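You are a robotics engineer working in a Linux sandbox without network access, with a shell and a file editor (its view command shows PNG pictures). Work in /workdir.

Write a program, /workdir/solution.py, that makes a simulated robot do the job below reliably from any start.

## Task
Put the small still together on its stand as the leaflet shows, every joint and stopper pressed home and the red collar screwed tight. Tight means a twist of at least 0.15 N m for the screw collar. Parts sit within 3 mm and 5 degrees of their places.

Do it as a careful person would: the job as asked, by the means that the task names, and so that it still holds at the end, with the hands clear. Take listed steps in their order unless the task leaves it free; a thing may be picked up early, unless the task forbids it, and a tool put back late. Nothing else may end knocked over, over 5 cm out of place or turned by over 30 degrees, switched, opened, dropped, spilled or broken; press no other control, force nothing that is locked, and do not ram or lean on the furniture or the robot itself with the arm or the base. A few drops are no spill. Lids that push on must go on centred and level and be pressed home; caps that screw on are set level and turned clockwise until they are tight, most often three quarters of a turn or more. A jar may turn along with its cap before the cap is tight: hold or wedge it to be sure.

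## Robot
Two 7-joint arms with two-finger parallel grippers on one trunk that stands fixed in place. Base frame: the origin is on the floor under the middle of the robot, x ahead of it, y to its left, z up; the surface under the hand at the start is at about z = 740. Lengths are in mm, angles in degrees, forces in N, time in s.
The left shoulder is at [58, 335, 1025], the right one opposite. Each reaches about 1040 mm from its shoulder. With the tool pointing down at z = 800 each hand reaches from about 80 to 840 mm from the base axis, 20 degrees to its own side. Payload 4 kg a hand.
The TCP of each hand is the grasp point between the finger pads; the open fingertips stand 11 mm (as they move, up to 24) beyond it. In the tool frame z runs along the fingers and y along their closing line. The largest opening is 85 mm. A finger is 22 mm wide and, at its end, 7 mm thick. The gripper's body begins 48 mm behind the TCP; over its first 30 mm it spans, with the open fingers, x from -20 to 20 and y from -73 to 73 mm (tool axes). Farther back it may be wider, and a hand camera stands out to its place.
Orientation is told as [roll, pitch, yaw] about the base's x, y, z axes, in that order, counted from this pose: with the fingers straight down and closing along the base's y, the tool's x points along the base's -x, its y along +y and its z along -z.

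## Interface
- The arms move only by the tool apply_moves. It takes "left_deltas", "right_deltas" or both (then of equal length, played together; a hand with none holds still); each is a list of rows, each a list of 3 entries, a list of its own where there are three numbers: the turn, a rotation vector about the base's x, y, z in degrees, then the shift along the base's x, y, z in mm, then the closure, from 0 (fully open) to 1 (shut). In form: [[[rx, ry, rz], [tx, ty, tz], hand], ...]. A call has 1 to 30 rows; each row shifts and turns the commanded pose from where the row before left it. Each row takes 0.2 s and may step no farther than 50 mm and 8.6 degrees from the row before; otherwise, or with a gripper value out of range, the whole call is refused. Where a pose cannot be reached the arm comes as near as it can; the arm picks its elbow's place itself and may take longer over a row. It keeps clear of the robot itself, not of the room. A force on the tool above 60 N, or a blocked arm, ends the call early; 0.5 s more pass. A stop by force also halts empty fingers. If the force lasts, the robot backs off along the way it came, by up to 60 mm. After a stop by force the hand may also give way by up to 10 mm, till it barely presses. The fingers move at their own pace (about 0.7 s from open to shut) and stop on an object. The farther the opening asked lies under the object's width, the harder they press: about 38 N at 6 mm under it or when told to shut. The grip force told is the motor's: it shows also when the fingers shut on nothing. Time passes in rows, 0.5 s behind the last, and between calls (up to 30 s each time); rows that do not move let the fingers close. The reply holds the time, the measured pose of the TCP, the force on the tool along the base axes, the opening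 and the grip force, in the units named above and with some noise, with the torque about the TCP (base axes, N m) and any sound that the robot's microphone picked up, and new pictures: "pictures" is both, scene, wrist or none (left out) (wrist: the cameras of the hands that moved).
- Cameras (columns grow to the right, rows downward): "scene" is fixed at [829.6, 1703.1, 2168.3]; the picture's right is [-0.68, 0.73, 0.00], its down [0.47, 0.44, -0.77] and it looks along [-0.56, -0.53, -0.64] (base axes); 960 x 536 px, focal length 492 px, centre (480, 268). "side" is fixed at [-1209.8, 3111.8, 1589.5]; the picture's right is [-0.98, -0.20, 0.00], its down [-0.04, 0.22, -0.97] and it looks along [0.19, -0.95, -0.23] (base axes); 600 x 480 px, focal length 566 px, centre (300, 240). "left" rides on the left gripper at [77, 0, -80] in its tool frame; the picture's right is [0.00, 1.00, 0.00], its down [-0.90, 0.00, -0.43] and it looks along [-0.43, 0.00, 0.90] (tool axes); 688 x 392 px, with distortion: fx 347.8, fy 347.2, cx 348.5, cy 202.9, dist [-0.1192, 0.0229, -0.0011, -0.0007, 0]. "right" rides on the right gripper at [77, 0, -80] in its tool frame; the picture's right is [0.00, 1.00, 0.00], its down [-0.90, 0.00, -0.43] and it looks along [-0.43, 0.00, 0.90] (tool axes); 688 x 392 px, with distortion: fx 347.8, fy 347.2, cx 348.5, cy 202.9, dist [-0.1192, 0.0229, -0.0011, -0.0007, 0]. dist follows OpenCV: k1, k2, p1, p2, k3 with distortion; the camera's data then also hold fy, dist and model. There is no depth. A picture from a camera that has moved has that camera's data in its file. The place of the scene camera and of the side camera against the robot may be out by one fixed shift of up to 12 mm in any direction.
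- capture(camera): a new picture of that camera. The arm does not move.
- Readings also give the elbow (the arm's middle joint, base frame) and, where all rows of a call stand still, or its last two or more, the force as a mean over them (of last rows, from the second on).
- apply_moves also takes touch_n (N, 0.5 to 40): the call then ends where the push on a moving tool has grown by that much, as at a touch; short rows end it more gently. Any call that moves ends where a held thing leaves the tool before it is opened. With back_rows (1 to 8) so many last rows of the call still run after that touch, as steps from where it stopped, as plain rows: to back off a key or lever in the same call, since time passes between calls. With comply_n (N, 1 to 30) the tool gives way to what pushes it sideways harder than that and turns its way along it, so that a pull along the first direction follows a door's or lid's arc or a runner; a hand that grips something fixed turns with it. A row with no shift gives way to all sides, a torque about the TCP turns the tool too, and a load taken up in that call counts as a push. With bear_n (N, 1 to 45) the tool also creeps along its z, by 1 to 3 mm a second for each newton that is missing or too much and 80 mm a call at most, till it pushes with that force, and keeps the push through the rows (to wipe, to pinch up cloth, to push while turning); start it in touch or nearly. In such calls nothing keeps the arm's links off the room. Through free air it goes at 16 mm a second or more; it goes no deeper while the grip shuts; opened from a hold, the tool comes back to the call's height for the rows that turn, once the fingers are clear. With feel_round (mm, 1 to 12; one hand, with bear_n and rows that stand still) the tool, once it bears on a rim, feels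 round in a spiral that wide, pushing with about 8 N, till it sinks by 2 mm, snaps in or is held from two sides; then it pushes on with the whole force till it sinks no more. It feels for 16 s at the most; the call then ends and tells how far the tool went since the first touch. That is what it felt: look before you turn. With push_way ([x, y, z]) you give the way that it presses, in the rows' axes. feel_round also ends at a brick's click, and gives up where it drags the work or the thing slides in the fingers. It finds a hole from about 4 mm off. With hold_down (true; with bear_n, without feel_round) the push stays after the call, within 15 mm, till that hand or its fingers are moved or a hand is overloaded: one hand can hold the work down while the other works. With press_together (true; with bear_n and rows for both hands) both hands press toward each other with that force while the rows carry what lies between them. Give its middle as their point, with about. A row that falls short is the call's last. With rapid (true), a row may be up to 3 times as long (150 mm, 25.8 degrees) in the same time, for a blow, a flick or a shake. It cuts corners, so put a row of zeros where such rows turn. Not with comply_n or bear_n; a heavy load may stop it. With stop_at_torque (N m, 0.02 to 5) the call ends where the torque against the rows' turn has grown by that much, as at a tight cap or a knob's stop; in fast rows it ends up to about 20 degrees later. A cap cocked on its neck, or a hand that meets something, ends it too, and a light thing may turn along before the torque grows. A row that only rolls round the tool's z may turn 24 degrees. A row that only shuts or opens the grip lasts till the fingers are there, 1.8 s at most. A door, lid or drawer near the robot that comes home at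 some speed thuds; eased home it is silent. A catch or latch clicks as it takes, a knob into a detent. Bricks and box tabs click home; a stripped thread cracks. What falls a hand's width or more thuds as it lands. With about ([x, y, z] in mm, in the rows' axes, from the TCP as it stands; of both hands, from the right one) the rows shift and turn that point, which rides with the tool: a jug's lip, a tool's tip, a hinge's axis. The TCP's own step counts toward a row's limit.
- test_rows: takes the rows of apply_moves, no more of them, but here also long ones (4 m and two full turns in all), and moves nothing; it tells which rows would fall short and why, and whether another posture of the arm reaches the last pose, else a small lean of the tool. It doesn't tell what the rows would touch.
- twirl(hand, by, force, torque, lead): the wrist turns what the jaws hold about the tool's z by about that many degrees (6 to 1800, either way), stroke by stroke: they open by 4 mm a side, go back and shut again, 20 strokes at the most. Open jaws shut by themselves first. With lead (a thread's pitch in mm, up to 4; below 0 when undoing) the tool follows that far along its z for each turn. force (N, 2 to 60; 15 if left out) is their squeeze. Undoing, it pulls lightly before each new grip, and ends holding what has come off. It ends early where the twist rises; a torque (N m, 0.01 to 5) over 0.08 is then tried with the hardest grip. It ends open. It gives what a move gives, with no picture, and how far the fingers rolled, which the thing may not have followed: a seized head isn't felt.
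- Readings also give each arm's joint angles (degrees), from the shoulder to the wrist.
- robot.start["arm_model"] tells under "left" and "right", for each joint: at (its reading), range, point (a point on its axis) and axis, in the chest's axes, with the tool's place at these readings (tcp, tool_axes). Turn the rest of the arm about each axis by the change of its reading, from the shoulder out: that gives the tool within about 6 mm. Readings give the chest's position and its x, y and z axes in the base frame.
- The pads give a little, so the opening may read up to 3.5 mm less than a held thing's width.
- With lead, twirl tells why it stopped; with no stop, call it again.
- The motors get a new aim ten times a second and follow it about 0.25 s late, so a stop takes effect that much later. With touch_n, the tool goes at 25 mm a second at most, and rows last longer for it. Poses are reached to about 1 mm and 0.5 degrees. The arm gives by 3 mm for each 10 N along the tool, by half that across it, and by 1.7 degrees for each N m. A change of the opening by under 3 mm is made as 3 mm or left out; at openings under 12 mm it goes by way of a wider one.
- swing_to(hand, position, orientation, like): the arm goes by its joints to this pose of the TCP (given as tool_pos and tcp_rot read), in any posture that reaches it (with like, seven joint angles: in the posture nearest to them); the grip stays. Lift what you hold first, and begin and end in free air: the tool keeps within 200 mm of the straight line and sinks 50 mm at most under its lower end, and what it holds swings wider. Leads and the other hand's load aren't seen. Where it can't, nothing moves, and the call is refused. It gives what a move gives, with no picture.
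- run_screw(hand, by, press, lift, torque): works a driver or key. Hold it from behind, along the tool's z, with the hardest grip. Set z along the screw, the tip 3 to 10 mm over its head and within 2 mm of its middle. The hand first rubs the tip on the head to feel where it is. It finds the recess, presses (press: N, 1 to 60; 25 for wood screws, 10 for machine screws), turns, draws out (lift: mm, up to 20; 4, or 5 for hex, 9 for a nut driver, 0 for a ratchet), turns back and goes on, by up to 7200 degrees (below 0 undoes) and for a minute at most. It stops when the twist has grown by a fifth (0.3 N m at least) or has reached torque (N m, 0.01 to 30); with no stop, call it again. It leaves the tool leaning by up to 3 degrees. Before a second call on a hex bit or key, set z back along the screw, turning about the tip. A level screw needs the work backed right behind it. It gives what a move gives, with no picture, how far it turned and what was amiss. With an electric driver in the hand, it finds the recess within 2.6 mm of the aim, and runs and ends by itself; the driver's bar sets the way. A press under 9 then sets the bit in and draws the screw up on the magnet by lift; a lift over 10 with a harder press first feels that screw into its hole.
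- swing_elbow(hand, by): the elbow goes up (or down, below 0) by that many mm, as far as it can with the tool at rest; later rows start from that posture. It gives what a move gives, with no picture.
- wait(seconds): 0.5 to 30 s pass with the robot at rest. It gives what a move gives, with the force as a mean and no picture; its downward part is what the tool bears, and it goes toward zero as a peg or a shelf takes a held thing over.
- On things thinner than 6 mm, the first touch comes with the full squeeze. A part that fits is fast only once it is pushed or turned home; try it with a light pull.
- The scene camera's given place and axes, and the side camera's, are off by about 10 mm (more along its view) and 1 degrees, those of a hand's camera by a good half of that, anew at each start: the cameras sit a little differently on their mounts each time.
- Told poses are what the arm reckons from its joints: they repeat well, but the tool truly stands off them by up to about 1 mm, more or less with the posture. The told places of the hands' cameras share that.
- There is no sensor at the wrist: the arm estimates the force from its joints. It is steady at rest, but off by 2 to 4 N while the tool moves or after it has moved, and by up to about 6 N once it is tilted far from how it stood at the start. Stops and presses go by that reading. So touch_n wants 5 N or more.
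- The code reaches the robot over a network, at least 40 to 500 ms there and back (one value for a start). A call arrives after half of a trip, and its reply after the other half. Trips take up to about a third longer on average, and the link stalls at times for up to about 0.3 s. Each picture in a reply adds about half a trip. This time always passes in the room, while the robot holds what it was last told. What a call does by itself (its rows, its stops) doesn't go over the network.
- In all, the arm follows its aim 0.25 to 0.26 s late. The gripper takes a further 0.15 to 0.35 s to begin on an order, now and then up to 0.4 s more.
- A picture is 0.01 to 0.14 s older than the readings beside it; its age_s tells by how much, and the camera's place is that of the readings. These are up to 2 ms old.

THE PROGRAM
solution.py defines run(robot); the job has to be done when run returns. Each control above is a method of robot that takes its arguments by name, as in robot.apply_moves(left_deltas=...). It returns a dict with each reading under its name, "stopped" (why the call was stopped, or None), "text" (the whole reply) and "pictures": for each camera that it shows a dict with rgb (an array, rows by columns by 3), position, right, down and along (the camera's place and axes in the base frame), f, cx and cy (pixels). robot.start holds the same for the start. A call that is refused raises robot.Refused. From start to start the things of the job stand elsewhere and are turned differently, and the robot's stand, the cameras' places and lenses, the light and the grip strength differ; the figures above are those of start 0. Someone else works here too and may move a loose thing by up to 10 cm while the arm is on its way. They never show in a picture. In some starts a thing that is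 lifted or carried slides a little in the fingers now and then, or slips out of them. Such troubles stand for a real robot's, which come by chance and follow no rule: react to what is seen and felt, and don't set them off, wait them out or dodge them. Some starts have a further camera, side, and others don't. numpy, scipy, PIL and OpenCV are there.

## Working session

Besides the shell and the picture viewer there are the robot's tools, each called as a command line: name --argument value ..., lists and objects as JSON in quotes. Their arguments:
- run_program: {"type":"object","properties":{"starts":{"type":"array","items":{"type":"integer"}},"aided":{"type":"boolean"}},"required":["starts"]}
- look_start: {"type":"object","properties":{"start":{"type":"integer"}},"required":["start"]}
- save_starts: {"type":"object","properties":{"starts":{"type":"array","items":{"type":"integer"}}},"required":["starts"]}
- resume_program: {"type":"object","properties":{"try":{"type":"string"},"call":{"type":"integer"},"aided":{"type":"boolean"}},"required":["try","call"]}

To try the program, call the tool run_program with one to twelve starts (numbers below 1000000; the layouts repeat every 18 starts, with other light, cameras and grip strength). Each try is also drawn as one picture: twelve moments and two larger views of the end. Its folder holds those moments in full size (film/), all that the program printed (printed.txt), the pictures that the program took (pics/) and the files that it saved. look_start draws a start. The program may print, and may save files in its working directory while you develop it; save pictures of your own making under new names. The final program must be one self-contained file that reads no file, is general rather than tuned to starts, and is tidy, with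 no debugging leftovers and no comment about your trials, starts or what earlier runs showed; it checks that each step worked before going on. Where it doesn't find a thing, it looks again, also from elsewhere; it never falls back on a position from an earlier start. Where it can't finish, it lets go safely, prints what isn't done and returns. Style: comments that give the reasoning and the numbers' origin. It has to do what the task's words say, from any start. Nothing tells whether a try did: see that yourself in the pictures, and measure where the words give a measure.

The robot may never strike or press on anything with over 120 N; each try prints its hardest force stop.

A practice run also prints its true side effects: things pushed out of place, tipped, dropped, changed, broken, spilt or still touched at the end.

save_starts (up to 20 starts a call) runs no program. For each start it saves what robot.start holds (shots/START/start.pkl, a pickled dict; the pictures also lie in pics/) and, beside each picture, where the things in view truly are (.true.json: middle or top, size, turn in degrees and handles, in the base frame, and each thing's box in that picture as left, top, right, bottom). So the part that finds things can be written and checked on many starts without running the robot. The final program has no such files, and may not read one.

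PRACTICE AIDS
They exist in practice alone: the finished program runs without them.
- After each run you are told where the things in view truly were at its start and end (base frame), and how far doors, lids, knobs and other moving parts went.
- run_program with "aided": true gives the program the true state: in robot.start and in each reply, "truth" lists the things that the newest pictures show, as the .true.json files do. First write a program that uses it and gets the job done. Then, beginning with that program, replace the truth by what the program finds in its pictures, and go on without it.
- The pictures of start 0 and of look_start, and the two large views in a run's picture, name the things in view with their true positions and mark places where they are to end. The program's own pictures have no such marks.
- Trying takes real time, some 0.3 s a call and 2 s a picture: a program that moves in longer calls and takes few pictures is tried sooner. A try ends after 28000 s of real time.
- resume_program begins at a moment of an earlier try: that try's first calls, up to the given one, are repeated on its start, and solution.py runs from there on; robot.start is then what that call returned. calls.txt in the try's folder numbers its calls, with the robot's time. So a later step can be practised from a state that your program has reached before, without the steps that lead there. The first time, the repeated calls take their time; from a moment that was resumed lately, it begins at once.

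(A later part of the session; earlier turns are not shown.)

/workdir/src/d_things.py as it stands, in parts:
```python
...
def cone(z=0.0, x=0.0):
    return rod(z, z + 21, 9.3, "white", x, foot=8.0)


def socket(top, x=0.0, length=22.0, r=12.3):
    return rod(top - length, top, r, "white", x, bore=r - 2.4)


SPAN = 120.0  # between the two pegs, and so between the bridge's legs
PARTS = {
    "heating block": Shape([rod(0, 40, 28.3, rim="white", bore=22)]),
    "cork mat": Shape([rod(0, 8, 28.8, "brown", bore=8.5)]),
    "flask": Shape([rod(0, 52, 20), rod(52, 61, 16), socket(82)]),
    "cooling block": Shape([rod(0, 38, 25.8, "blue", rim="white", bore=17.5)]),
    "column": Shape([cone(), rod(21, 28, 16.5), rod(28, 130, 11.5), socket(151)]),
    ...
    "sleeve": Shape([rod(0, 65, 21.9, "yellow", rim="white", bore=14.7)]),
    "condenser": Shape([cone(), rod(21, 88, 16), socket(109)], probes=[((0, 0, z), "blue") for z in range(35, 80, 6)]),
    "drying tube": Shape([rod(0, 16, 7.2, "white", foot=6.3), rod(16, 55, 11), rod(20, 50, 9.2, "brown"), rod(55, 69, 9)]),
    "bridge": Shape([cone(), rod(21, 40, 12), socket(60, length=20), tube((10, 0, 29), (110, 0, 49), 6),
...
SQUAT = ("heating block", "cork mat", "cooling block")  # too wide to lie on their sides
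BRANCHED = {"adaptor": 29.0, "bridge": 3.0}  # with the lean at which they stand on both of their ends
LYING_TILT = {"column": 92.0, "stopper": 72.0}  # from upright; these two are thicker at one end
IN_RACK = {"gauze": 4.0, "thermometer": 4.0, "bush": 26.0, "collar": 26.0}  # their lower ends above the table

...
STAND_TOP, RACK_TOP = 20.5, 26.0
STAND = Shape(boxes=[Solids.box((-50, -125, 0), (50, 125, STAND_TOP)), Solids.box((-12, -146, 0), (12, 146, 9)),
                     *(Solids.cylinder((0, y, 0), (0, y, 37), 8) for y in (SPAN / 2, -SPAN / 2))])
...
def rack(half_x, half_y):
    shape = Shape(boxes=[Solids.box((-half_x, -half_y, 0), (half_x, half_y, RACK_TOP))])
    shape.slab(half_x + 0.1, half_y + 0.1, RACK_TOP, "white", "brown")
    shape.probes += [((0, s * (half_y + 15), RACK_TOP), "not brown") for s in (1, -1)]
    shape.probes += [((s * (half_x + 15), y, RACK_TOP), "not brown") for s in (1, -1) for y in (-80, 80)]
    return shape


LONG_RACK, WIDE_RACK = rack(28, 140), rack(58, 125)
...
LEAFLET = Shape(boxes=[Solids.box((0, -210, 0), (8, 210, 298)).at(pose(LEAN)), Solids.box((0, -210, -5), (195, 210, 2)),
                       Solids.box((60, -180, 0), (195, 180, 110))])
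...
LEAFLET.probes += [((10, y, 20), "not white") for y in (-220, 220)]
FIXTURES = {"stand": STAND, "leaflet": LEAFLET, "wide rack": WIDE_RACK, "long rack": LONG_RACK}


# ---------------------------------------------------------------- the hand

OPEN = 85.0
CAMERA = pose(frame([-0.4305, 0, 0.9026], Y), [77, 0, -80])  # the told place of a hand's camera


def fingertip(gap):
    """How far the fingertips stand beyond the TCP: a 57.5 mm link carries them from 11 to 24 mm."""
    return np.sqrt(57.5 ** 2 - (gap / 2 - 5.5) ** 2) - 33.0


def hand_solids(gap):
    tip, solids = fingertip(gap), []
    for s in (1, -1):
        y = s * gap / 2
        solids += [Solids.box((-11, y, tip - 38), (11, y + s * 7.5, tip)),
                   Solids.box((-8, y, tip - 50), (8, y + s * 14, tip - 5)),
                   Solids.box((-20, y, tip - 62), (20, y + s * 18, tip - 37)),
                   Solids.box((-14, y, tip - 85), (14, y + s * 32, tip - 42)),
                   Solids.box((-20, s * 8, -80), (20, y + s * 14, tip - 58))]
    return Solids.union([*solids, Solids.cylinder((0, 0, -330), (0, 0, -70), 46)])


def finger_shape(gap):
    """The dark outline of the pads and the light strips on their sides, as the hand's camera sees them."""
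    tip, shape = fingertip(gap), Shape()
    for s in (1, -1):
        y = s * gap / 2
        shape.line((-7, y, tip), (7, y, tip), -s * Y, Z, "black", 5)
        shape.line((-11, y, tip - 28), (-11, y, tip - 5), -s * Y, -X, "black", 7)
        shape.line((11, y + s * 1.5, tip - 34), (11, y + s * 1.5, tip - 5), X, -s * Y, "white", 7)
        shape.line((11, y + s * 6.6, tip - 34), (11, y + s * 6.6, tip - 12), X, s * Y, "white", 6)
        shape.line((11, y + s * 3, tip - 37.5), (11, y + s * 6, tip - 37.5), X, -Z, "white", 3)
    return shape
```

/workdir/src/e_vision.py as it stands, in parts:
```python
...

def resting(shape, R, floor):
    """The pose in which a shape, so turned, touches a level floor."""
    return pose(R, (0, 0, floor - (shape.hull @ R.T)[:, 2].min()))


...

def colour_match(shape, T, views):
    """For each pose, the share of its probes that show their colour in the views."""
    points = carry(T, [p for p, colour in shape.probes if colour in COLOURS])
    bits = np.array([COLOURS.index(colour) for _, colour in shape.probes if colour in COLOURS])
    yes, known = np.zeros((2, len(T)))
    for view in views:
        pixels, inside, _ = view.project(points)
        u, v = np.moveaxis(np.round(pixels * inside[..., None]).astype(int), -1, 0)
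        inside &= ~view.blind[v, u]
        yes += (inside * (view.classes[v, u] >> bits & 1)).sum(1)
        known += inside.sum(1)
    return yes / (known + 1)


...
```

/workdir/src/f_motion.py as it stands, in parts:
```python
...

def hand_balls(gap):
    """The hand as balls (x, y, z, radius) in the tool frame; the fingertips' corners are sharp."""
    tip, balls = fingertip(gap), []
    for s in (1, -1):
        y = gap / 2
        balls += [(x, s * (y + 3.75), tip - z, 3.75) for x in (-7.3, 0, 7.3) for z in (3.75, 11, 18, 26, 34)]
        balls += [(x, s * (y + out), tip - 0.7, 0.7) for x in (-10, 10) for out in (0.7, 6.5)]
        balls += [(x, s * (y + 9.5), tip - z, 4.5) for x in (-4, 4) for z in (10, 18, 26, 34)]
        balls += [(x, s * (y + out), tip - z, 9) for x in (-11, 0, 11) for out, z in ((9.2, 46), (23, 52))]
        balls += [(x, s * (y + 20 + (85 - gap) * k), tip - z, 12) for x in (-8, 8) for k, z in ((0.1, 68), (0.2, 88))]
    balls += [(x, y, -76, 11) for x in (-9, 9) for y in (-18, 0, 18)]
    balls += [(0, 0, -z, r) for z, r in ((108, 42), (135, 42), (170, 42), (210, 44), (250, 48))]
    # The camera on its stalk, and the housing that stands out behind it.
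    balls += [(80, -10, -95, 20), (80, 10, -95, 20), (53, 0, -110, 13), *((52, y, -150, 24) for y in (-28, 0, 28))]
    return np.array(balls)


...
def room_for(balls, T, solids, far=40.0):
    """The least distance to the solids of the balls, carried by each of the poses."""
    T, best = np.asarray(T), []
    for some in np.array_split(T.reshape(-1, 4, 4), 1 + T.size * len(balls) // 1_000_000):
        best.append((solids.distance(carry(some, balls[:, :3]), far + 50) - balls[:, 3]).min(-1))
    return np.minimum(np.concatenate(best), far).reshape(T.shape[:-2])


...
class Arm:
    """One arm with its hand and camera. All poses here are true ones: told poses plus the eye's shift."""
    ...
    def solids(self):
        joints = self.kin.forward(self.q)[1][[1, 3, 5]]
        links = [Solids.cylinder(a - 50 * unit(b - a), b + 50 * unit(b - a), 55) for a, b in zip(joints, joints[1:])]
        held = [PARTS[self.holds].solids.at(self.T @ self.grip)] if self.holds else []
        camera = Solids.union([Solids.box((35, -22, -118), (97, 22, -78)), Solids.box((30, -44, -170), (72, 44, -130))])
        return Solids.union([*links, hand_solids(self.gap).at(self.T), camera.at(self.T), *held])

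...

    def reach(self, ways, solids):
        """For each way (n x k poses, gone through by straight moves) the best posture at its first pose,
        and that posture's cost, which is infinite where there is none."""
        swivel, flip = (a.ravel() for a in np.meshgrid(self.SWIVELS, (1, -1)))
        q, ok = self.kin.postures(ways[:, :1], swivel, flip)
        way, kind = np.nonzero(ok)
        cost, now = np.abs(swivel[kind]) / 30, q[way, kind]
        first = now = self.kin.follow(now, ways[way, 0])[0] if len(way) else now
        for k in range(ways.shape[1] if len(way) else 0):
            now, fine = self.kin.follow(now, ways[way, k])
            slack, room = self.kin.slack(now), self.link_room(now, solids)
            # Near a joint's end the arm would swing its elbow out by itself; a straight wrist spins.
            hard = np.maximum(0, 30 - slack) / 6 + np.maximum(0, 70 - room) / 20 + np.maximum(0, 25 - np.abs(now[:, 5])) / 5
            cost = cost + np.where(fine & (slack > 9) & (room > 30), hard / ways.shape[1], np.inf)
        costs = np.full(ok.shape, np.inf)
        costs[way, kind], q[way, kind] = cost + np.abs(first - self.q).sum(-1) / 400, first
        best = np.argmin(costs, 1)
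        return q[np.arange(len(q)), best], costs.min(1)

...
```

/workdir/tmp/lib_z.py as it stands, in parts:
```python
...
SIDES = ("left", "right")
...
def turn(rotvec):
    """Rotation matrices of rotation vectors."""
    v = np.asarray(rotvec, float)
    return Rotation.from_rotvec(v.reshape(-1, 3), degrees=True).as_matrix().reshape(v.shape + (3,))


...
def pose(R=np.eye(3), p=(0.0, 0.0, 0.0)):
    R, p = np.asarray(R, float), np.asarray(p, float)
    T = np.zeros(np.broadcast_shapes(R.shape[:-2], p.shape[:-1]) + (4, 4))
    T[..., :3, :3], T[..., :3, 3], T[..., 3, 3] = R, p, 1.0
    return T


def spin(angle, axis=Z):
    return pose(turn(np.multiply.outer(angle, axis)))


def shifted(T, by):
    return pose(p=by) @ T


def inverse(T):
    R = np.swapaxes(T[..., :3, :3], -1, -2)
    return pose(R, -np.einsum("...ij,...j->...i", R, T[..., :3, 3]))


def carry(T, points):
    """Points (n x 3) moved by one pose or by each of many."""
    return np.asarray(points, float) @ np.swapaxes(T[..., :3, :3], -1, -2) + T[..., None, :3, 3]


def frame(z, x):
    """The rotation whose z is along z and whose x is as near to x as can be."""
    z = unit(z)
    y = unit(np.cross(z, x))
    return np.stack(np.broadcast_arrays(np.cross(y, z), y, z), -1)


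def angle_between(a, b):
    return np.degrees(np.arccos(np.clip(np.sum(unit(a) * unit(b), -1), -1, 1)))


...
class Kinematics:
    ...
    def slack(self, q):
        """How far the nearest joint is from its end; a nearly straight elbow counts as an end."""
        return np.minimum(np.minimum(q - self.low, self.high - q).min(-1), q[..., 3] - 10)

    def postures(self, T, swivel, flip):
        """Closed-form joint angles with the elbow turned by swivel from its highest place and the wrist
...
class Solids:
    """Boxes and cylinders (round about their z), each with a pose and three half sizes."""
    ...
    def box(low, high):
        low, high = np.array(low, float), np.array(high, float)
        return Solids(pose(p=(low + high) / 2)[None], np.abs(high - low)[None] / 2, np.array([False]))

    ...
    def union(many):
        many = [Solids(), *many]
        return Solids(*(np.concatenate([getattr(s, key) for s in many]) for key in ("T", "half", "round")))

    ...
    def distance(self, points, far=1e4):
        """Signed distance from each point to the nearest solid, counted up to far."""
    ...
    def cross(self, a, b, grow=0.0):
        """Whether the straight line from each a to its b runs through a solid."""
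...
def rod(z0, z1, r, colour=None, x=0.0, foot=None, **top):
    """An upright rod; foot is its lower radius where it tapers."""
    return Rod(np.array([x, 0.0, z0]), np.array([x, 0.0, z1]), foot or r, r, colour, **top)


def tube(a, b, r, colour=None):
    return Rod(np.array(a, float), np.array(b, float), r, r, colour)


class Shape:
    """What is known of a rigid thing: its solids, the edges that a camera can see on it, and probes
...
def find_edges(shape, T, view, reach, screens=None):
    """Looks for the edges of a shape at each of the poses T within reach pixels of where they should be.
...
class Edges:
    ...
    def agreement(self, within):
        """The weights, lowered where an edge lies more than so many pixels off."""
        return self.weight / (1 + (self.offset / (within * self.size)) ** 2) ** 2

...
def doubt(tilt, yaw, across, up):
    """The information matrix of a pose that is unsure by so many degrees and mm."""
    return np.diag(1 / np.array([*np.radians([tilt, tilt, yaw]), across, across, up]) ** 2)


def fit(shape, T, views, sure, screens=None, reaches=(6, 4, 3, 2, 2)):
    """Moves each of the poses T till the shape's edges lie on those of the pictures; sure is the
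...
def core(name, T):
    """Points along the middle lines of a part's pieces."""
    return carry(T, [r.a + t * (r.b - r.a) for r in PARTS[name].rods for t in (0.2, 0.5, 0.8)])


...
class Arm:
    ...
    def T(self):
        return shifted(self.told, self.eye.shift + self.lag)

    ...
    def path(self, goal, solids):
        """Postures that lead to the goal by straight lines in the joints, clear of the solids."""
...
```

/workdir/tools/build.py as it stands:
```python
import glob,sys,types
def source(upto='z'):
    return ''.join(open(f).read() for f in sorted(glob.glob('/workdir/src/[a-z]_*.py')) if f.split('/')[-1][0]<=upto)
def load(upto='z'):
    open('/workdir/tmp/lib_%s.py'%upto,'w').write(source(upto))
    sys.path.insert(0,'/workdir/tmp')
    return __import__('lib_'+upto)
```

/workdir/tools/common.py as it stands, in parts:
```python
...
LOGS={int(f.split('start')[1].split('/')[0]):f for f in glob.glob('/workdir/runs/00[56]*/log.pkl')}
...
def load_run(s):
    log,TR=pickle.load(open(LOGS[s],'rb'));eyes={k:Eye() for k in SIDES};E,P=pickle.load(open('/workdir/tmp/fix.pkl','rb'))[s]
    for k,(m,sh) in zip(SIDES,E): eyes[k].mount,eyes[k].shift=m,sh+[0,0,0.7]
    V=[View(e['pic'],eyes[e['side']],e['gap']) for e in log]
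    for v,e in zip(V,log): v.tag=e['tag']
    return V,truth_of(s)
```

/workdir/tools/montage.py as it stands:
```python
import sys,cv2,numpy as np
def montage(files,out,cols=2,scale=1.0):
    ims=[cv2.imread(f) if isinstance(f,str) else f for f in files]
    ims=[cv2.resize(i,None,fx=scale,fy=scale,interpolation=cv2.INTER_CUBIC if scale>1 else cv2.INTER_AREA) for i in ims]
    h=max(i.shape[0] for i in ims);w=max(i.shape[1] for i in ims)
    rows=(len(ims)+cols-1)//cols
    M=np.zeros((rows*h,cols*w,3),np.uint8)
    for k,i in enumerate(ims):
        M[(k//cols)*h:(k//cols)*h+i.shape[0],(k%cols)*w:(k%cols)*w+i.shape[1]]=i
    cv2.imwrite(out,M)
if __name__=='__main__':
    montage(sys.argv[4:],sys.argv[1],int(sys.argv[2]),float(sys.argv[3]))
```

View /workdir/tmp/m.png

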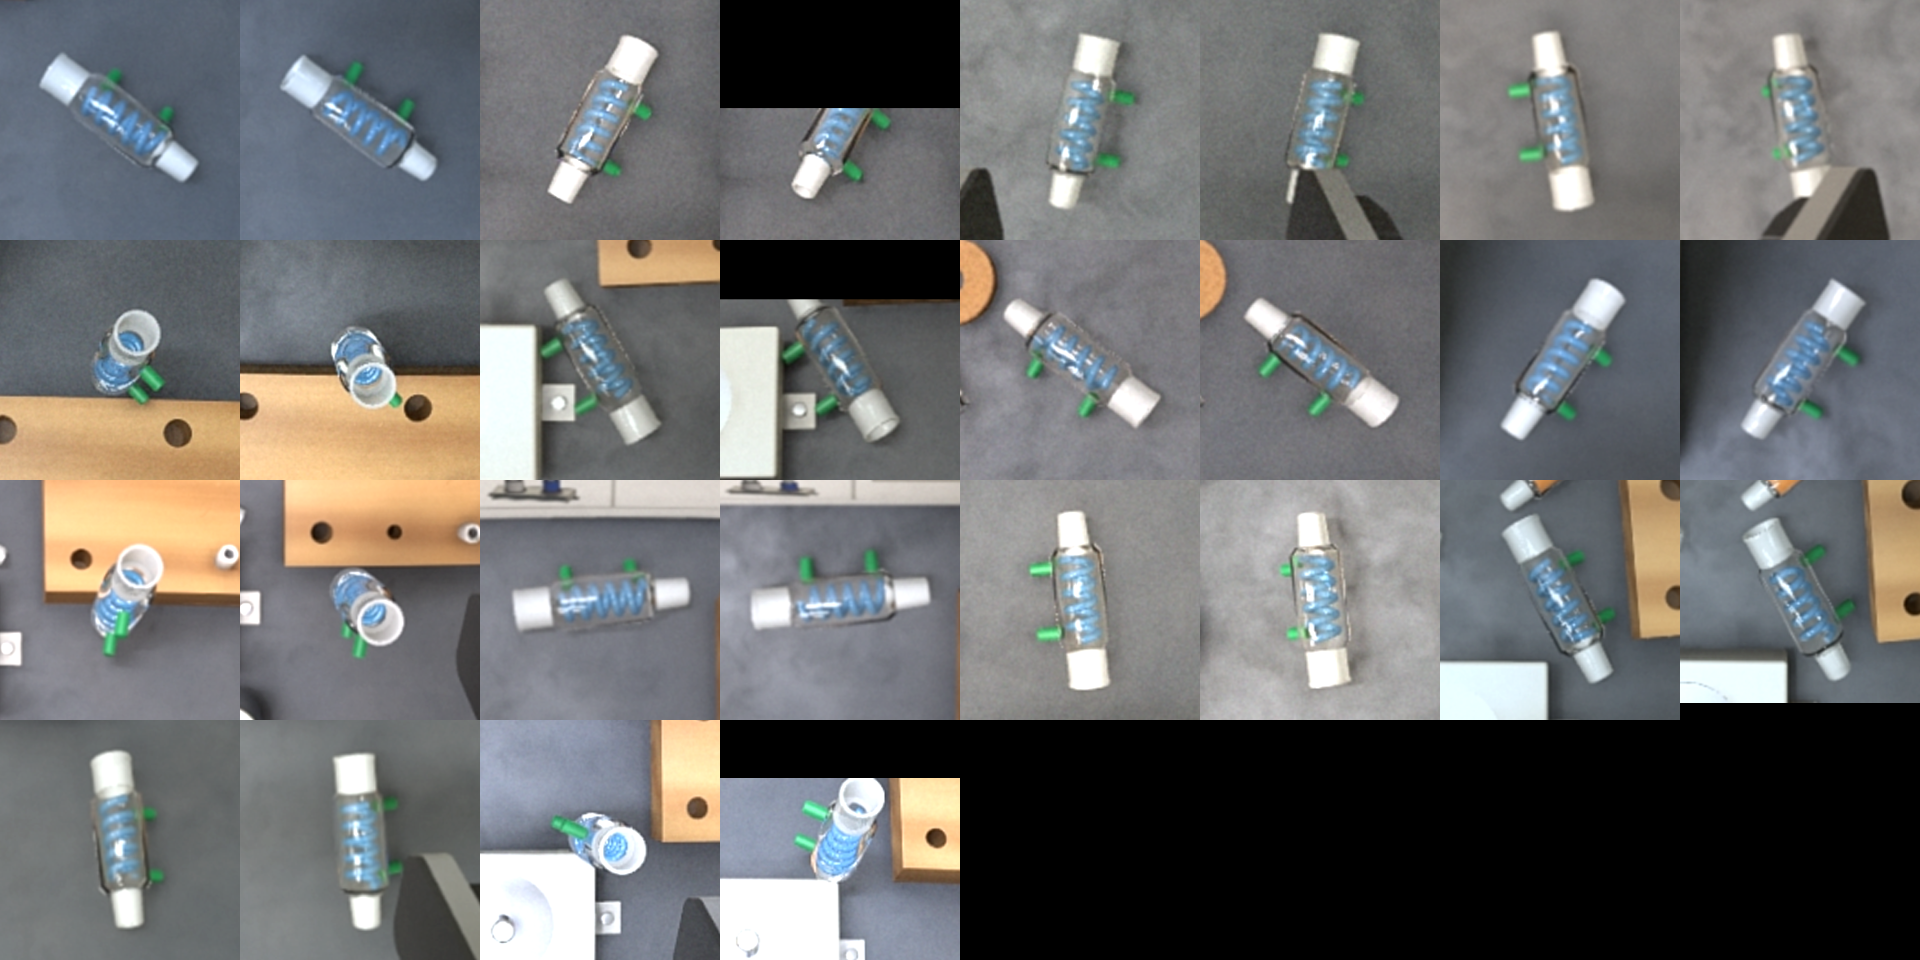

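```bash
cd /workdir; cat tools/dims.py | head -40; python - <<'E'
s=open('src/d_things.py').read()
s=s.replace('''    "condenser": Shape([cone(), rod(21, 88, 16), socket(109)], probes=[((0, 0, z), "blue") for z in range(35, 80, 6)]),
''','''    "condenser": Shape([cone(), rod(21, 88, 16), socket(109), *(tube((16, 0, z), (30, 0, z), 3.6, "green") for z in (33, 72))],
                       probes=[((0, 0, z), "blue") for z in range(35, 80, 6)]),
''')
open('src/d_things.py','w').write(s)
E
cat > tmp/h.py <<'E'
import sys;sys.path.insert(0,'tools')
from common import *
P=pickle.load(open('tmp/poses.pkl','rb'));ims=[];sh=PARTS['condenser']
for s in sorted(LOGS):
    V,TR=load_run(s);T=P[s]['condenser'];V=[v for v in V if v.tag=='survey']
    Ts=T@spin(np.arange(0,360,15.))
    T2,a,n=fit(sh,Ts,V,doubt(3,10,10,1.5));k=np.argmax(a.sum(1));T=T2[k]
    T2,a,n=fit(sh,T[None],V,doubt(30,30,10,1.5));T=T2[0]
    out=[]
    for g in (2,3):
        A=np.eye(3)*1e-3;b=np.zeros(3)
        for v in V:
            e=find_edges(sh,T[None],v,3);m=(e.groups==g)&e.shows[0];w=(e.agreement(2)[0]/e.size[0]**2)[m];wl=e.ways[0][m]@T[:3,:3]
            J=np.c_[wl[:,0],wl[:,2],np.hypot(wl[:,1],wl[:,2])];A+=(J.T*w)@J;b+=(J.T*w)@e.offset[0][m]
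        out.append(np.linalg.solve(A,b))
    print(s,np.degrees(np.arcsin(T[2,0])).round(1),(a/n)[0],*out)
E
python tmp/h.py
```

```text
import sys;sys.path.insert(0,'tools')
from common import *
P=pickle.load(open('tmp/poses.pkl','rb'));R={}
only=sys.argv[1:]
def add(n,sh,T,V,scr):
    T,a,c=fit(sh,T[None],V,doubt(3,10,10,1.5),scr)
    for v in V:
        e=find_edges(sh,T,v,3,Solids.union([scr,hand_solids(v.gap).at(v.tool)]))
        R.setdefault(n,[]).append(np.c_[np.arange(e.offset.shape[1]),e.offset[0],e.weight[0],e.size[0]][e.shows[0]])
    return T[0]
for s in sorted(LOGS):
    V,TR=load_run(s);F=P[s];scr=Solids.union([FIXTURES[n].solids.at(F[n]) for n in FIXTURES]);scr.half=scr.half-1.5
    if s==0:
        L,_=pickle.load(open('runs/004_start0/log.pkl','rb'));eyes={'left':V[0].eye,'right':V[-1].eye}
        V=V+[View(e['pic'],eyes[e['side']],e['gap']) for e in L]
    for n,sh in PARTS.items():
        if F[n] is not None and (not only or n in only): add(n,sh,F[n],V,scr)
for n,r in R.items():
    sh=PARTS[n];r=np.concatenate(r);c=np.array(sh.corners);f=np.array(sh.flanks).reshape(-1,11);key=[]
    rods=[q for q in sh.rods if q.colour or q.rim]
    for x in c:
        q=rods[int(x[11])];out=(x[:3]-q.a)@x[6:9]>0
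        key.append((int(x[11]),'a' if x[3:6]@(q.b-q.a)<0 else 'b' if out else 'bore'))
    for x in f:
        q=rods[int(x[10])];key.append((int(x[10]),'lo' if np.linalg.norm(x[:3]-q.a)<np.linalg.norm(x[:3]-q.b) else 'hi'))
    print(n,end=': ')
    for k in sorted(set(key)):
        m=np.isin(r[:,0],[i for i,x in enumerate(key) if x==k])&(r[:,3]<1.0);g=m&(r[:,2]>0.5)
        if g.sum()>3: print('%d%s %+.1f±%.1f(%d%%)'%(*k,np.median(r[g,1]),np.median(np.abs(r[g,1]-np.median(r[g,1]))),100*g.sum()/m.sum()),end=' ')
    print()
0 -26.0 [0.76 0.84 0.34 0.15] [-0.31 -0.52  0.02] [-0.14  2.05 -0.07]
1 -24.1 [0.91 0.94 0.43 0.17] [-0.26 -0.68 -0.04] [-0.26  1.88 -0.29]
2 -25.0 [0.83 0.83 0.34 0.09] [-0.05 -0.91 -0.31] [-0.22  2.03 -0.26]
3 -12.4 [0.87 0.9  0.36 0.23] [-0.18 -0.64  0.25] [-0.09  1.35  0.4 ]
4 0.1 [0.45 0.79 0.44 0.34] [-0.62 -0.29  0.34] [-0.56  2.63  0.19]
5 -7.9 [0.74 0.81 0.38 0.11] [-0.15 -0.38  0.37] [-0.36  2.27  0.08]
6 -21.2 [0.9  0.88 0.49 0.22] [-0.34 -0.73  0.31] [-0.01  1.72  0.2 ]
7 -23.9 [0.9  0.76 0.53 0.16] [-0.35 -0.5   0.02] [-0.06  1.92 -0.16]
8 -0.1 [0.52 0.76 0.72 0.31] [-0.16  0.34  0.22] [-0.4   2.45 -0.07]
9 -23.6 [0.79 0.73 0.57 0.13] [-0.17 -0.16 -0.12] [-0.2   2.43 -0.32]
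10 -22.5 [0.89 0.91 0.62 0.13] [-0.38 -0.15  0.33] [-0.24  2.18 -0.21]
11 -24.9 [0.83 0.81 0.33 0.1 ] [-0.18 -0.34  0.05] [-0.05  2.52 -0.25]
12 -26.0 [0.82 0.95 0.19 0.04] [-0.7  -0.34 -0.04] [-0.7   2.58 -0.12]
13 -0.1 [0.38 0.67 0.56 0.3 ] [-0.44 -0.34  0.1 ] [-0.5   2.62  0.03]
```

```bash
cd /workdir; python - <<'E'
s=open('src/d_things.py').read()
s=s.replace('''tube((16, 0, z), (30, 0, z), 3.6, "green") for z in (33, 72))''','''tube((16, 0, z), (29.7, 0, z), 3.6, "green") for z in (32.4, 75))''')
s=s.replace('''BRANCHED = {"adaptor": 29.0, "bridge": 3.0}  # with the lean at which they stand on both of their ends
LYING_TILT = {"column": 92.0, "stopper": 72.0}  # from upright; these two are thicker at one end
''','''BRANCHED = ("adaptor", "condenser", "bridge")  # all others are round about their z
# Tilt and roll of the rests that are not plain: on both ends, on a branch, on a thicker end.
RESTS = {"adaptor": [(29, 0), (90, 90), (90, -90)], "bridge": [(3, 0), (90, 90), (90, -90)], "column": [(92, 0)],
         "condenser": [(90, roll) for roll in (66, -66, 85, -85)], "stopper": [(72, 0)]}
''')
s=s.replace('''FIXTURES = {"stand": STAND, "leaflet": LEAFLET, "wide rack": WIDE_RACK, "long rack": LONG_RACK}
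''','''FIXTURES = {"stand": STAND, "leaflet": LEAFLET, "wide rack": WIDE_RACK, "long rack": LONG_RACK}
SHAPES = {**FIXTURES, **PARTS}

# The pieces by which a part may be held, as numbers of its rods.
HANDLES = {"heating block": [0], "cork mat": [0], "flask": [0, 2], "cooling block": [0], "column": [2, 3],
           "receiver": [0, 1], "gauze": [0], "adaptor": [2], "sleeve": [0], "condenser": [1, 2], "drying tube": [1, 3],
           "bridge": [2, 3, 5], "plug": [1], "bush": [0], "stopper": [1], "collar": [0], "thermometer": [1, 2]}


@dataclass
class Step:
    """The part goes straight down onto or into its base, till its origin is at seat in the base's frame."""
    name: str
    base: str
    seat: tuple
    depth: float  # how far the two overlap then
    press: float = 20.0
    yaw: float = None  # the heading of a branched part's x
    short: float = 0.0  # how far above its seat the fingers have to let go of it


STEPS = [
    Step("heating block", "stand", (0, SPAN / 2, STAND_TOP), 16.5),
    Step("cork mat", "stand", (0, -SPAN / 2, STAND_TOP), 16.5),
    Step("flask", "heating block", (0, 0, 15.5), 24.5),
    Step("cooling block", "stand", (0, -SPAN / 2, STAND_TOP + 8), 8.5),
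    Step("column", "flask", (0, 0, 61), 21),
    Step("receiver", "cooling block", (0, 0, 15.5), 22.5),
    Step("gauze", "column", (0, 0, 35), 116, short=40),
    Step("adaptor", "receiver", (0, 0, 47), 21, yaw=-90),
    Step("sleeve", "column", (0, 0, 28), 123),
    Step("condenser", "adaptor", (0, 0, 40), 21, yaw=0),
    Step("drying tube", "adaptor", (45, 0, 40), 16),
    Step("bridge", "condenser", (0, 0, 88), 21, yaw=90),
    Step("plug", "drying tube", (0, 0, 59), 10),
    Step("bush", "bridge", (SPAN, 0, 66), 14, short=9),
    Step("stopper", "bridge", (0, 0, 43), 17),
    Step("collar", "bridge", (SPAN, 0, 70), 10),
    Step("thermometer", "collar", (0, 0, -25), 46),
]
''')
open('src/d_things.py','w').write(s)
s=open('src/e_vision.py').read()
a=s.index('def resting(');b=s.index('def colour_match')
s=s[:a]+'''def resting(name, tilt, roll, floor):
    """The pose in which a part, rolled about its z and then tilted, touches a level floor."""
    R = turn([0, tilt, 0]) @ turn([0, 0, roll])
    return pose(R, (0, 0, floor - (PARTS[name].hull @ R.T)[:, 2].min()))


def usual_rests(name, table):
    """The ways in which a part stands or lies by itself, on the table or in its rack."""
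    rests = [resting(name, *way, table) for way in [(0, 0), *RESTS.get(name, [] if name in SQUAT else [(90, 0)])]]
    return rests + ([pose(p=(0, 0, table + IN_RACK[name]))] if name in IN_RACK else [])


def odd_rests(name, table):
    """All other ways, in steps that the edge fit can bridge: leaning, or up on something."""
    rolls = np.arange(0, 360, 30.0) if name in BRANCHED else [0.0]
    return [resting(name, tilt, roll, table + up)
            for tilt in np.arange(0, 181, 15.0) for roll in (rolls if 0 < tilt < 180 else [0.0]) for up in (0, 8, 16, 24)]


'''+s[b:]
open('src/e_vision.py','w').write(s)
E
cat > src/g_plan.py <<'E'


# ---------------------------------------------------------------- choosing grasps

SPARE = 12.0  # the fingers stand so much wider than a part when they come to it or leave it
BACK = 50.0  # how far a hand starts behind its grasp, and lifts a part before it carries it
HOVER = 10.0  # a part is lined up this far above the mouth that it goes into


@dataclass
class Move:
    """A way to take a part from where it is to the pose goal; grasp is the tool's pose in the part's frame."""
    arm: Arm
    grasp: np.ndarray
    width: float
    goal: np.ndarray
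    cost: float


def grasps(name, T):
    """All grasps of a part at T that close level across one of its handles: poses, widths and costs."""
    shape, found = PARTS[name], []
    for r in (shape.rods[k] for k in HANDLES[name]):
        length, width = np.linalg.norm(r.b - r.a), 2 * r.rb
        tip = fingertip(width)
        # A grasp slants against the handle; at some place along it, the handle crosses the pads' middle
        # line at some depth behind their tips.
        slant, place, depth, flip = (a.ravel() for a in np.meshgrid(
            np.arange(0, 181, 15.0), np.arange(length + 6, -7, -max(3.0, length / 9)), (1, 4, 8, 12, 17), (1, -1)))
        z = -np.stack([np.sin(np.radians(slant)), 0 * slant, np.cos(np.radians(slant))], -1)
        G = distinct(pose(frame(z, np.cross(np.outer(flip, Y), z)), np.outer(place, Z) - (tip - depth)[:, None] * z))[0]
        x, _, behind = np.moveaxis(carry(inverse(G), np.outer(np.arange(0.25, length, 0.5), Z)) - tip * Z, -1, 0)
        touch = (np.abs(x) < 10.5) & (behind < -0.5) & (behind > -36)
        line = 0.5 * touch.sum(1)
        # A long line of touch near the pads' outer half holds best.
        off = np.hypot(*(np.sum(touch * v, 1) / (2 * line + 1e-9) for v in (x, behind + 11)))
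        cost = np.maximum(0, 16 - line) / 8 + off / 15
        G, cost = G[line >= 3.9], cost[line >= 3.9]
        up = T[2, :3] if angle_between(T[2, :3], r.b - r.a) % 172 > 8 else X
        G = pose(frame(r.b - r.a, up), r.a) @ spin(np.arange(0, 360, 15.0))[:, None] @ G
        cost = cost + np.linalg.norm(carry(G, [(0, 0, tip - 11)])[..., 0, :] - shape.middle, axis=-1) / 80
        able = (np.abs((T @ G)[..., 2, 1]) < 0.15) & ((T @ G)[..., 2, 2] < 0.1)
        G, cost = G[able], cost[able]
        clear = room_for(hand_balls(width + 1, width + SPARE), G, shape.solids, 5) > 0
        found.append((G[clear], np.full(clear.sum(), width), cost[clear]))
    return [np.concatenate(column) for column in zip(*found)]


def distinct(T):
    """The different ones among the poses, and which of these each pose is."""
    _, first, which = np.unique(np.round(T[..., :3, :].reshape(-1, 12) + 0.003, 2), axis=0, return_index=True, return_inverse=True)
    return T.reshape(-1, 4, 4)[first], which.reshape(T.shape[:-2])


def pose_costs(T, width, arms, bench, things):
    """What it costs each arm to have its hand at each pose: a tilt, little room, a strained posture."""
    T, which = distinct(T)
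    balls = hand_balls(width, width + SPARE)
    room = room_for(balls, T, things, 12)
    able = (room > 0.8) & (room_for(balls, T, bench, 12) > 1.0)
    costs = np.full((len(arms), len(T)), np.inf)
    for arm, cost in zip(arms, costs):
        cost[able] = arm.strain(T[able]) + (12 - room[able]) / 8 + (angle_between(T[able, :3, 2], -Z) / 60) ** 2
    return costs[:, which]


def pick_way(T):
    """The tool's poses on the way to the grasp T and up from it."""
    return np.array([*(T @ pose(p=-back * Z) for back in (BACK, 30, 15, 6, 0)), *(shifted(T, up * Z) for up in (10, 25, BACK))])


def place_way(T, rise):
    """The tool's poses on the way down to T from that much higher, and back out from there."""
    return np.array([*(shifted(T, up * Z) for up in np.linspace(rise, 0, 6)), *(T @ pose(p=-back * Z) for back in (6, 15, 30, BACK))])


def plan_move(name, T, goals, rise, arms, bench, things):
    """The cheapest Move that takes a part from T to one of the goals, coming down from rise above it."""
    G, widths, own = grasps(name, T)
    costs = np.full((len(arms), len(G), len(goals)), np.inf)
    for width in np.unique(widths):
        some = np.flatnonzero(widths == width)
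        first = own[some] + pose_costs(T @ G[some], width, arms, bench, things)
        some, first = some[np.isfinite(first).any(0)], first[:, np.isfinite(first).any(0)]
        costs[:, some] = first[..., None] + pose_costs(goals @ G[some, None], width, arms, bench, things)
    world, best = Solids.union([bench, things]), None
    for _ in range(60):
        if not np.isfinite(costs).any() or best and costs.min() > best.cost:
            break
        a, g, k = np.unravel_index(np.argmin(costs), costs.shape)
        move = Move(arms[a], G[g], widths[g], goals[k], costs[a, g, k])
        for end, (at, way) in enumerate([(T, pick_way(T @ G[g])), (goals[k], place_way(goals[k] @ G[g], rise))]):
            free = slice(6, None) if end else slice(5)
            clear = (room_for(hand_balls(widths[g] + SPARE), way[free], Solids.union([world, PARTS[name].solids.at(at)])).min() > 0.5
                     and room_for(hand_balls(widths[g]), way, world).min() > 0.5)
            extra = move.arm.reach(way[None], world)[1][0] - move.arm.strain(at @ G[g]) if clear else np.inf
            move.cost += max(extra, 0)
            if extra > 1:
                # What is wrong with this pose is most likely wrong with those right beside it, too.
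                alike = goals @ G[:, None] if end else T @ G[:, None]
                alike = np.abs((alike - at @ G[g]) * (30, 30, 30, 1)).max((-1, -2)) < (12 if clear else 2)
                costs[a] += np.where(alike, extra, 0)
        costs[a, g, k] = np.inf
        if move.cost < (best.cost if best else np.inf):
            best = move
    return best
E
python - <<'E'
s=open('/workdir/src/f_motion.py').read()
a=s.index('def hand_balls');b=s.index('    balls += [(x, y, -76, 11)')
s=s[:a]+'''def hand_balls(*gaps):
    """The hand at these openings as balls (x, y, z, radius) in the tool frame; the fingertips' corners are sharp."""
    balls = []
    for gap, s in itertools.product(gaps, (1, -1)):
        tip, y = fingertip(gap), gap / 2
        balls += [(x, s * (y + 3.75), tip - z, 3.75) for x in (-7.3, 0, 7.3) for z in (3.75, 11, 18, 26, 34)]
        balls += [(x, s * (y + out), tip - 0.3, 0.3) for x in (-10.7, 0, 10.7) for out in (0.3, 6.8)]
        balls += [(x, s * (y + 9.5), tip - z, 4.5) for x in (-4, 4) for z in (10, 18, 26, 34)]
        balls += [(x, s * (y + out), tip - z, 9) for x in (-11, 0, 11) for out, z in ((9.2, 46), (23, 52))]
        balls += [(x, s * (y + 20 + (85 - gap) * k), tip - z, 12) for x in (-8, 8) for k, z in ((0.1, 68), (0.2, 88))]
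'''+s[b:]
s=s.replace('''    def reach(self, ways, solids):''','''    def strain(self, T):
        """A quick guess at the cost that reach() would find for each pose."""
        swivel, flip = (a.ravel() for a in np.meshgrid(self.SWIVELS, (1, -1)))
        q, ok = self.kin.postures(T[..., None, :, :], swivel, flip)
        return np.where(ok & (self.kin.slack(q) > 9), np.abs(swivel) / 30 + self.awkward(q), np.inf).min(-1)

    def awkward(self, q):
        # Near a joint's end the arm would swing its elbow out by itself; a straight wrist spins.
        return np.maximum(0, 30 - self.kin.slack(q)) / 6 + np.maximum(0, 25 - np.abs(q[..., 5])) / 5

    def reach(self, ways, solids):''')
s=s.replace('''            # Near a joint's end the arm would swing its elbow out by itself; a straight wrist spins.
            hard = np.maximum(0, 30 - slack) / 6 + np.maximum(0, 70 - room) / 20 + np.maximum(0, 25 - np.abs(now[:, 5])) / 5
''','''            hard = self.awkward(now) + np.maximum(0, 70 - room) / 20
''')
s=s.replace('''        costs[way, kind], q[way, kind] = cost + np.abs(first - self.q).sum(-1) / 400, first
        best = np.argmin(costs, 1)
        return q[np.arange(len(q)), best], costs.min(1)''','''        costs[way, kind], q[way, kind] = cost, first
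        best = np.arange(len(q)), np.argmin(costs + np.abs(q - self.q).sum(-1) / 400, 1)
        return q[best], costs[best]''')
s=s.replace('''    T, best = np.asarray(T), []
''','''    T, best = np.asarray(T), [[]]
''')
open('/workdir/src/f_motion.py','w').write(s)
E
cat > tmp/p.py <<'E'
import sys;sys.path.insert(0,'tools')
from common import *
P=pickle.load(open('tmp/poses.pkl','rb'))
class R: pass
def world(s):
    F=dict(P[s]);r=R();r.start=pickle.load(open(f'shots/{s}/start.pkl','rb'));arms=[Arm(r,k) for k in SIDES]
    V,TR=load_run(s);V=[v for v in V if v.tag=='survey']
    T2,a,n=fit(PARTS['condenser'],F['condenser']@spin(np.arange(0,360,15.)),V,doubt(3,10,10,1.5));F['condenser']=T2[np.argmax(a.sum(1))]
    c=F['stand'][:3,3]
    bench=Solids.union([Solids.box(c+(-320,-612,-700),c+(447,602,0)),Solids.box(c+(-900,-900,-700),c+(700,-612,1500)),Solids.box(c+(447,-900,-700),c+(700,900,1500))])
    return F,arms,bench
for s in map(int,sys.argv[1:]):
    F,arms,bench=world(s);out=[]
    for st in STEPS:
        seat=carry(F[st.base],[st.seat])[0]+st.short*Z;t0=time.time()
        goals=pose(turn(np.outer(np.arange(0,360,15.) if st.yaw is None else [st.yaw],Z)),seat)
        things=Solids.union([SHAPES[n].solids.at(T) for n,T in F.items() if n!=st.name and T is not None])
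        m=plan_move(st.name,F[st.name],goals,st.depth-st.short+HOVER,arms,bench,things) if F[st.name] is not None else None
        if m: out.append('%s %s %.1f %d/%d (%.0fs)'%(st.name[:4],m.arm.side[0],m.cost,round(angle_between((F[st.name]@m.grasp)[:3,2],-Z)),round(angle_between((m.goal@m.grasp)[:3,2],-Z)),time.time()-t0))
        else: out.append('%s NONE (%.0fs)'%(st.name[:4].upper(),time.time()-t0))
        F[st.name]=shifted(goals[0],-st.short*Z)
    print(s,'; '.join(out),flush=True)
E
timeout 550 python tmp/p.py 0 1 & timeout 550 python tmp/p.py 2 3; wait
```

```text
0 heat l 0.1 0/0 (7s); cork r 3.3 3/0 (1s); flas l 0.4 1/0 (12s); cool l 0.1 0/0 (6s); COLU NONE (0s); rece l 0.3 2/0 (12s); gauz l 3.3 0/0 (8s); ADAP NONE (0s); slee l 0.8 0/0 (8s); cond r 2.3 45/45 (0s); dryi r 2.7 15/75 (1s); BRID NONE (0s); plug r 5.8 15/75 (1s); bush r 4.1 13/15 (2s); stop r 3.6 28/45 (2s); coll r 2.6 14/15 (3s); ther r 0.9 14/15 (12s)
2 heat r 0.1 1/0 (7s); cork l 3.2 2/0 (3s); flas l 0.4 1/0 (9s); cool l 0.1 0/0 (9s); colu l 1.6 32/60 (3s); rece r 0.5 17/15 (10s); gauz l 3.3 0/0 (7s); ADAP NONE (0s); slee l 0.7 1/0 (8s); cond r 1.4 45/45 (0s); dryi r 2.2 15/75 (3s); brid l 7.7 61/81 (1s); PLUG NONE (0s); bush r 4.2 14/15 (2s); stop l 5.7 19/90 (2s); coll r 2.7 14/15 (3s); ther r 0.9 14/15 (11s)
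3 heat l 0.1 0/0 (8s); CORK NONE (1s); flas l 0.4 1/0 (9s); cool r 0.1 0/0 (7s); colu l 2.6 2/90 (2s); rece r 0.3 2/0 (12s); gauz l 4.0 30/30 (6s); ADAP NONE (0s); slee r 0.8 0/0 (9s); cond r 4.2 1/90 (1s); dryi r 4.3 14/75 (1s); BRID NONE (0s); plug r 5.4 1/90 (1s); bush r 4.2 14/15 (2s); stop r 3.1 54/15 (4s); coll r 2.7 15/15 (3s); ther r 0.6 14/15 (7s)
1 heat l 0.1 1/0 (6s); cork r 3.2 2/0 (5s); flas l 0.4 1/0 (9s); cool l 0.1 0/0 (9s); COLU NONE (0s); rece l 0.5 14/15 (12s); gauz l 3.7 0/0 (7s); ADAP NONE (0s); slee l 0.8 0/0 (9s); cond r 4.6 0/90 (1s); dryi r 2.7 1/90 (2s); BRID NONE (0s); plug r 4.2 33/60 (1s); bush r 5.4 13/15 (7s); stop r 10.4 48/120 (1s); coll l 3.1 31/30 (6s); ther r 1.1 31/30 (10s)
```

```bash
cd /workdir; cat > tmp/p2.py <<'E'
import sys;a=sys.argv[1:];sys.argv=sys.argv[:1];exec(open('tmp/p.py').read())
for s,name in zip(map(int,a[::2]),a[1::2]):
    F,arms,bench=world(s)
    for st in STEPS:
        seat=carry(F[st.base],[st.seat])[0]+st.short*Z
        goals=pose(turn(np.outer(np.arange(0,360,15.) if st.yaw is None else [st.yaw],Z)),seat)
        if st.name.startswith(name): break
        F[st.name]=shifted(goals[0],-st.short*Z)
    things=Solids.union([SHAPES[n].solids.at(T) for n,T in F.items() if n!=st.name and T is not None]);T=F[st.name]
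    G,w,own=grasps(st.name,T);print(s,st.name,T[:3,3].round(),'z',T[:3,2],'x',T[:3,0],'n',len(G),'seat',seat.round())
    for width in np.unique(w):
        g=G[w==width];B=hand_balls(width,width+SPARE);a1=room_for(B,T@g,bench)>1;a2=room_for(B,T@g,things)>0.8;c=pose_costs(T@g,width,arms,bench,things)
        c2=pose_costs(goals@g[:,None],width,arms,bench,things)
        print('  w',width,len(g),'bench',a1.sum(),'things',(a1&a2).sum(),'ik',np.isfinite(c).sum(1),'place room',(room_for(B,goals@g[:,None],things)>0.8).any(1).sum(),'place',np.isfinite(c2).any(2).sum(1),'both',(np.isfinite(c)&np.isfinite(c2).any(2)).sum(1))
E
timeout 500 python tmp/p2.py 0 col 1 col 0 ada 1 ada 2 ada 3 ada 0 bri 1 bri 3 bri 3 cork 2 plug
```

```text
0 column [600. 288. 757.] z [ 0.09 -1.   -0.03] x [-0.    0.03 -1.  ] n 1782 seat [545.  73. 837.]
  w 23.0 647 bench 330 things 0 ik [0 0] place room 555 place [492 492] both [0 0]
  w 24.6 1135 bench 389 things 0 ik [0 0] place room 1134 place [1060 1060] both [0 0]
1 column [791. 472. 757.] z [ 0.22 -0.98 -0.02] x [-0.    0.02 -1.  ] n 1782 seat [596. 121. 838.]
  w 23.0 647 bench 331 things 277 ik [0 0] place room 547 place [492 456] both [0 0]
  w 24.6 1135 bench 436 things 311 ik [0 0] place room 1114 place [1060  920] both [0 0]Traceback (most recent call last):
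  File "/workdir/tmp/p2.py", line 10, in <module>
    G,w,own=grasps(st.name,T);print(s,st.name,T[:3,3].round(),'z',T[:3,2],'x',T[:3,0],'n',len(G),'seat',seat.round())
            ~~~~~~^^^^^^^^^^^
  File "/workdir/tmp/lib_z.py", line 1080, in grasps
    up = T[2, :3] if angle_between(T[2, :3], r.b - r.a) % 172 > 8 else X
                                   ~^^^^^^^
TypeError: 'NoneType' object is not subscriptable
```

```bash
cd /workdir; python - <<'E'
s=open('/workdir/src/g_plan.py').read()
s=s.replace("(np.abs((T @ G)[..., 2, 1]) < 0.15)","(np.abs((T @ G)[..., 2, 1]) < 0.53)")
s=s.replace('''        G, cost = G[able], cost[able]
        clear = room_for(hand_balls(width + 1, width + SPARE), G, shape.solids, 5) > 0
        found.append((G[clear], np.full(clear.sum(), width), cost[clear]))
''','''        found.append((G[able], np.full(able.sum(), width), cost[able] + 2 * np.abs((T @ G[able])[:, 2, 1])))
''')
s=s.replace("that close level across one of its handles","that close across one of its handles, nearly level")
a=s.index('def plan_move');b=s.index('    world, best =')
s=s[:a]+'''def tilt_cost(T):
    return (angle_between(T[..., :3, 2], -Z) / 60) ** 2


def plan_move(name, T, goals, rise, arms, bench, things):
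    """The cheapest Move that takes a part from T to one of the goals, coming down from rise above it."""
    G, widths, own = grasps(name, T)
    least, best = own + tilt_cost(T @ G) + tilt_cost(goals @ G[:, None]).min(1), None
    # Grasps are tried in batches, the most promising first, till none that is left can do better.
    for batch in np.split(np.argsort(least), [300, 1200, 3000, 6000]):
        if len(batch) and not (best and best.cost < least[batch[0]] + 1):
            move = best_move(name, T, goals, rise, arms, bench, things, G[batch], widths[batch], own[batch])
            best = min(filter(None, (best, move)), key=lambda m: m.cost, default=None)
    return best


def best_move(name, T, goals, rise, arms, bench, things, G, widths, own):
    costs = np.full((len(arms), len(G), len(goals)), np.inf)
    for width in np.unique(widths):
        some = np.flatnonzero(widths == width)
        some = some[room_for(hand_balls(width + 1, width + SPARE), G[some], PARTS[name].solids, 5) > 0]
        first = own[some] + pose_costs(T @ G[some], width, arms, bench, things)
        some, first = some[np.isfinite(first).any(0)], first[:, np.isfinite(first).any(0)]
        costs[:, some] = first[..., None] + pose_costs(goals @ G[some, None], width, arms, bench, things)
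'''+s[b:]
s=s.replace("+ (angle_between(T[able, :3, 2], -Z) / 60) ** 2","+ tilt_cost(T[able])")
open('/workdir/src/g_plan.py','w').write(s)
s=open('/workdir/tmp/p2.py').read()
s=s.replace("    G,w,own=","    if T is None: continue\n    G,w,own=").replace("    for width in np.unique(w):","    print('  near',[(n,round(float(SHAPES[n].solids.at(t).distance(core(st.name,T)).min()))) for n,t in F.items() if t is not None and n!=st.name and SHAPES[n].solids.at(t).distance(core(st.name,T)).min()<60])\n    for width in np.unique(w):").replace("g=G[w==width];","g=G[w==width];g=g[room_for(hand_balls(width+1,width+SPARE),g,PARTS[st.name].solids,5)>0];")
open('/workdir/tmp/p2.py','w').write(s)
E
timeout 500 python tmp/p2.py 0 col 1 col 1 ada 2 ada 3 ada & timeout 500 python tmp/p2.py 0 bri 1 bri 3 bri 3 cork 2 plug > tmp/o.txt; wait; cat tmp/o.txt
```

```text
0 column [600. 288. 757.] z [ 0.09 -1.   -0.03] x [-0.    0.03 -1.  ] n 15410 seat [545.  73. 837.]
  near [('stand', 19), ('long rack', 16)]
  w 23.0 3235 bench 638 things 4 ik [4 4] place room 2775 place [2460 2460] both [4 4]
  w 24.6 5675 bench 645 things 0 ik [0 0] place room 5670 place [5300 5300] both [0 0]
1 column [791. 472. 757.] z [ 0.22 -0.98 -0.02] x [-0.    0.02 -1.  ] n 15410 seat [596. 121. 838.]
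  near []
  w 23.0 3235 bench 623 things 558 ik [136   0] place room 2735 place [2460 2280] both [122   0]
  w 24.6 5675 bench 760 things 597 ik [136   0] place room 5570 place [5300 4600] both [136   0]
1 adaptor [ 750. -137.  754.] z [ 0.7  -0.72  0.01] x [-0.72 -0.7  -0.03] n 7500 seat [595.   1. 832.]
  near [('leaflet', 25), ('wide rack', 12)]
  w 24.6 3566 bench 607 things 238 ik [ 51 153] place room 3105 place [2891 2891] both [ 0 94]
2 adaptor [ 651. -110.  753.] z [0.6  0.8  0.01] x [-0.8   0.6  -0.06] n 7500 seat [544. -48. 832.]
  near [('stand', 36), ('wide rack', 44), ('cork mat', 60)]
  w 24.6 3650 bench 479 things 414 ik [ 84 263] place room 2456 place [946 964] both [0 0]
3 adaptor [ 583. -585.  755.] z [ 0.89 -0.45 -0.04] x [ 0.45  0.89 -0.03] n 7500 seat [ 545. -149.  832.]
  near [('wide rack', 55)]
  w 24.6 3584 bench 240 things 240 ik [  0 211] place room 2375 place [ 500 1066] both [0 0]
0 bridge [807. 322. 752.] z [ 0.2  -0.98 -0.01] x [-0.98 -0.2   0.  ] n 23250 seat [545. -47. 959.]
  near [('leaflet', 52), ('long rack', 9)]
  w 12.0 2056 bench 334 things 282 ik [176  14] place room 1692 place [104  73] both [2 0]
  w 24.0 1804 bench 143 things 0 ik [0 0] place room 904 place [212 176] both [0 0]
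  w 24.6 2922 bench 239 things 99 ik [22  0] place room 2737 place [404 500] both [0 0]
1 bridge [514. 552. 749.] z [ 0.28 -0.96  0.02] x [-0.96 -0.28 -0.  ] n 23250 seat [595.   1. 960.]
  near []
  w 12.0 2074 bench 124 things 124 ik [116   0] place room 1521 place [86 40] both [0 0]
  w 24.0 1790 bench 70 things 70 ik [70  0] place room 852 place [186   0] both [0 0]
  w 24.6 2932 bench 140 things 140 ik [140   0] place room 2656 place [368 368] both [0 0]
3 bridge [823. 162. 752.] z [-0.96  0.29 -0.  ] x [ 0.29  0.96 -0.  ] n 23250 seat [ 545. -149.  960.]
  near [('leaflet', 43)]
  w 12.0 2062 bench 296 things 249 ik [66  0] place room 1748 place [82 69] both [0 0]
  w 24.0 1790 bench 117 things 116 ik [38  0] place room 899 place [188 192] both [0 0]
  w 24.6 2938 bench 258 things 184 ik [109   0] place room 2754 place [  0 656] both [0 0]
3 cork mat [ 781. -582.  741.] z [ 0.01 -0.04  1.  ] x [-0.77  0.64  0.03] n 9696 seat [ 545. -149.  761.]
  near []
  w 57.6 9696 bench 125 things 111 ik [0 8] place room 240 place [192 192] both [0 0]
2 plug [621.  26. 750.] z [-0.95  0.31  0.03] x [-0.03  0.01 -1.  ] n 5460 seat [544. -93. 931.]
  near [('stand', 8), ('heating block', 44), ('flask', 57)]
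  w 17.6 5460 bench 198 things 9 ik [7 5] place room 1090 place [ 950 1030] both [0 0]
```

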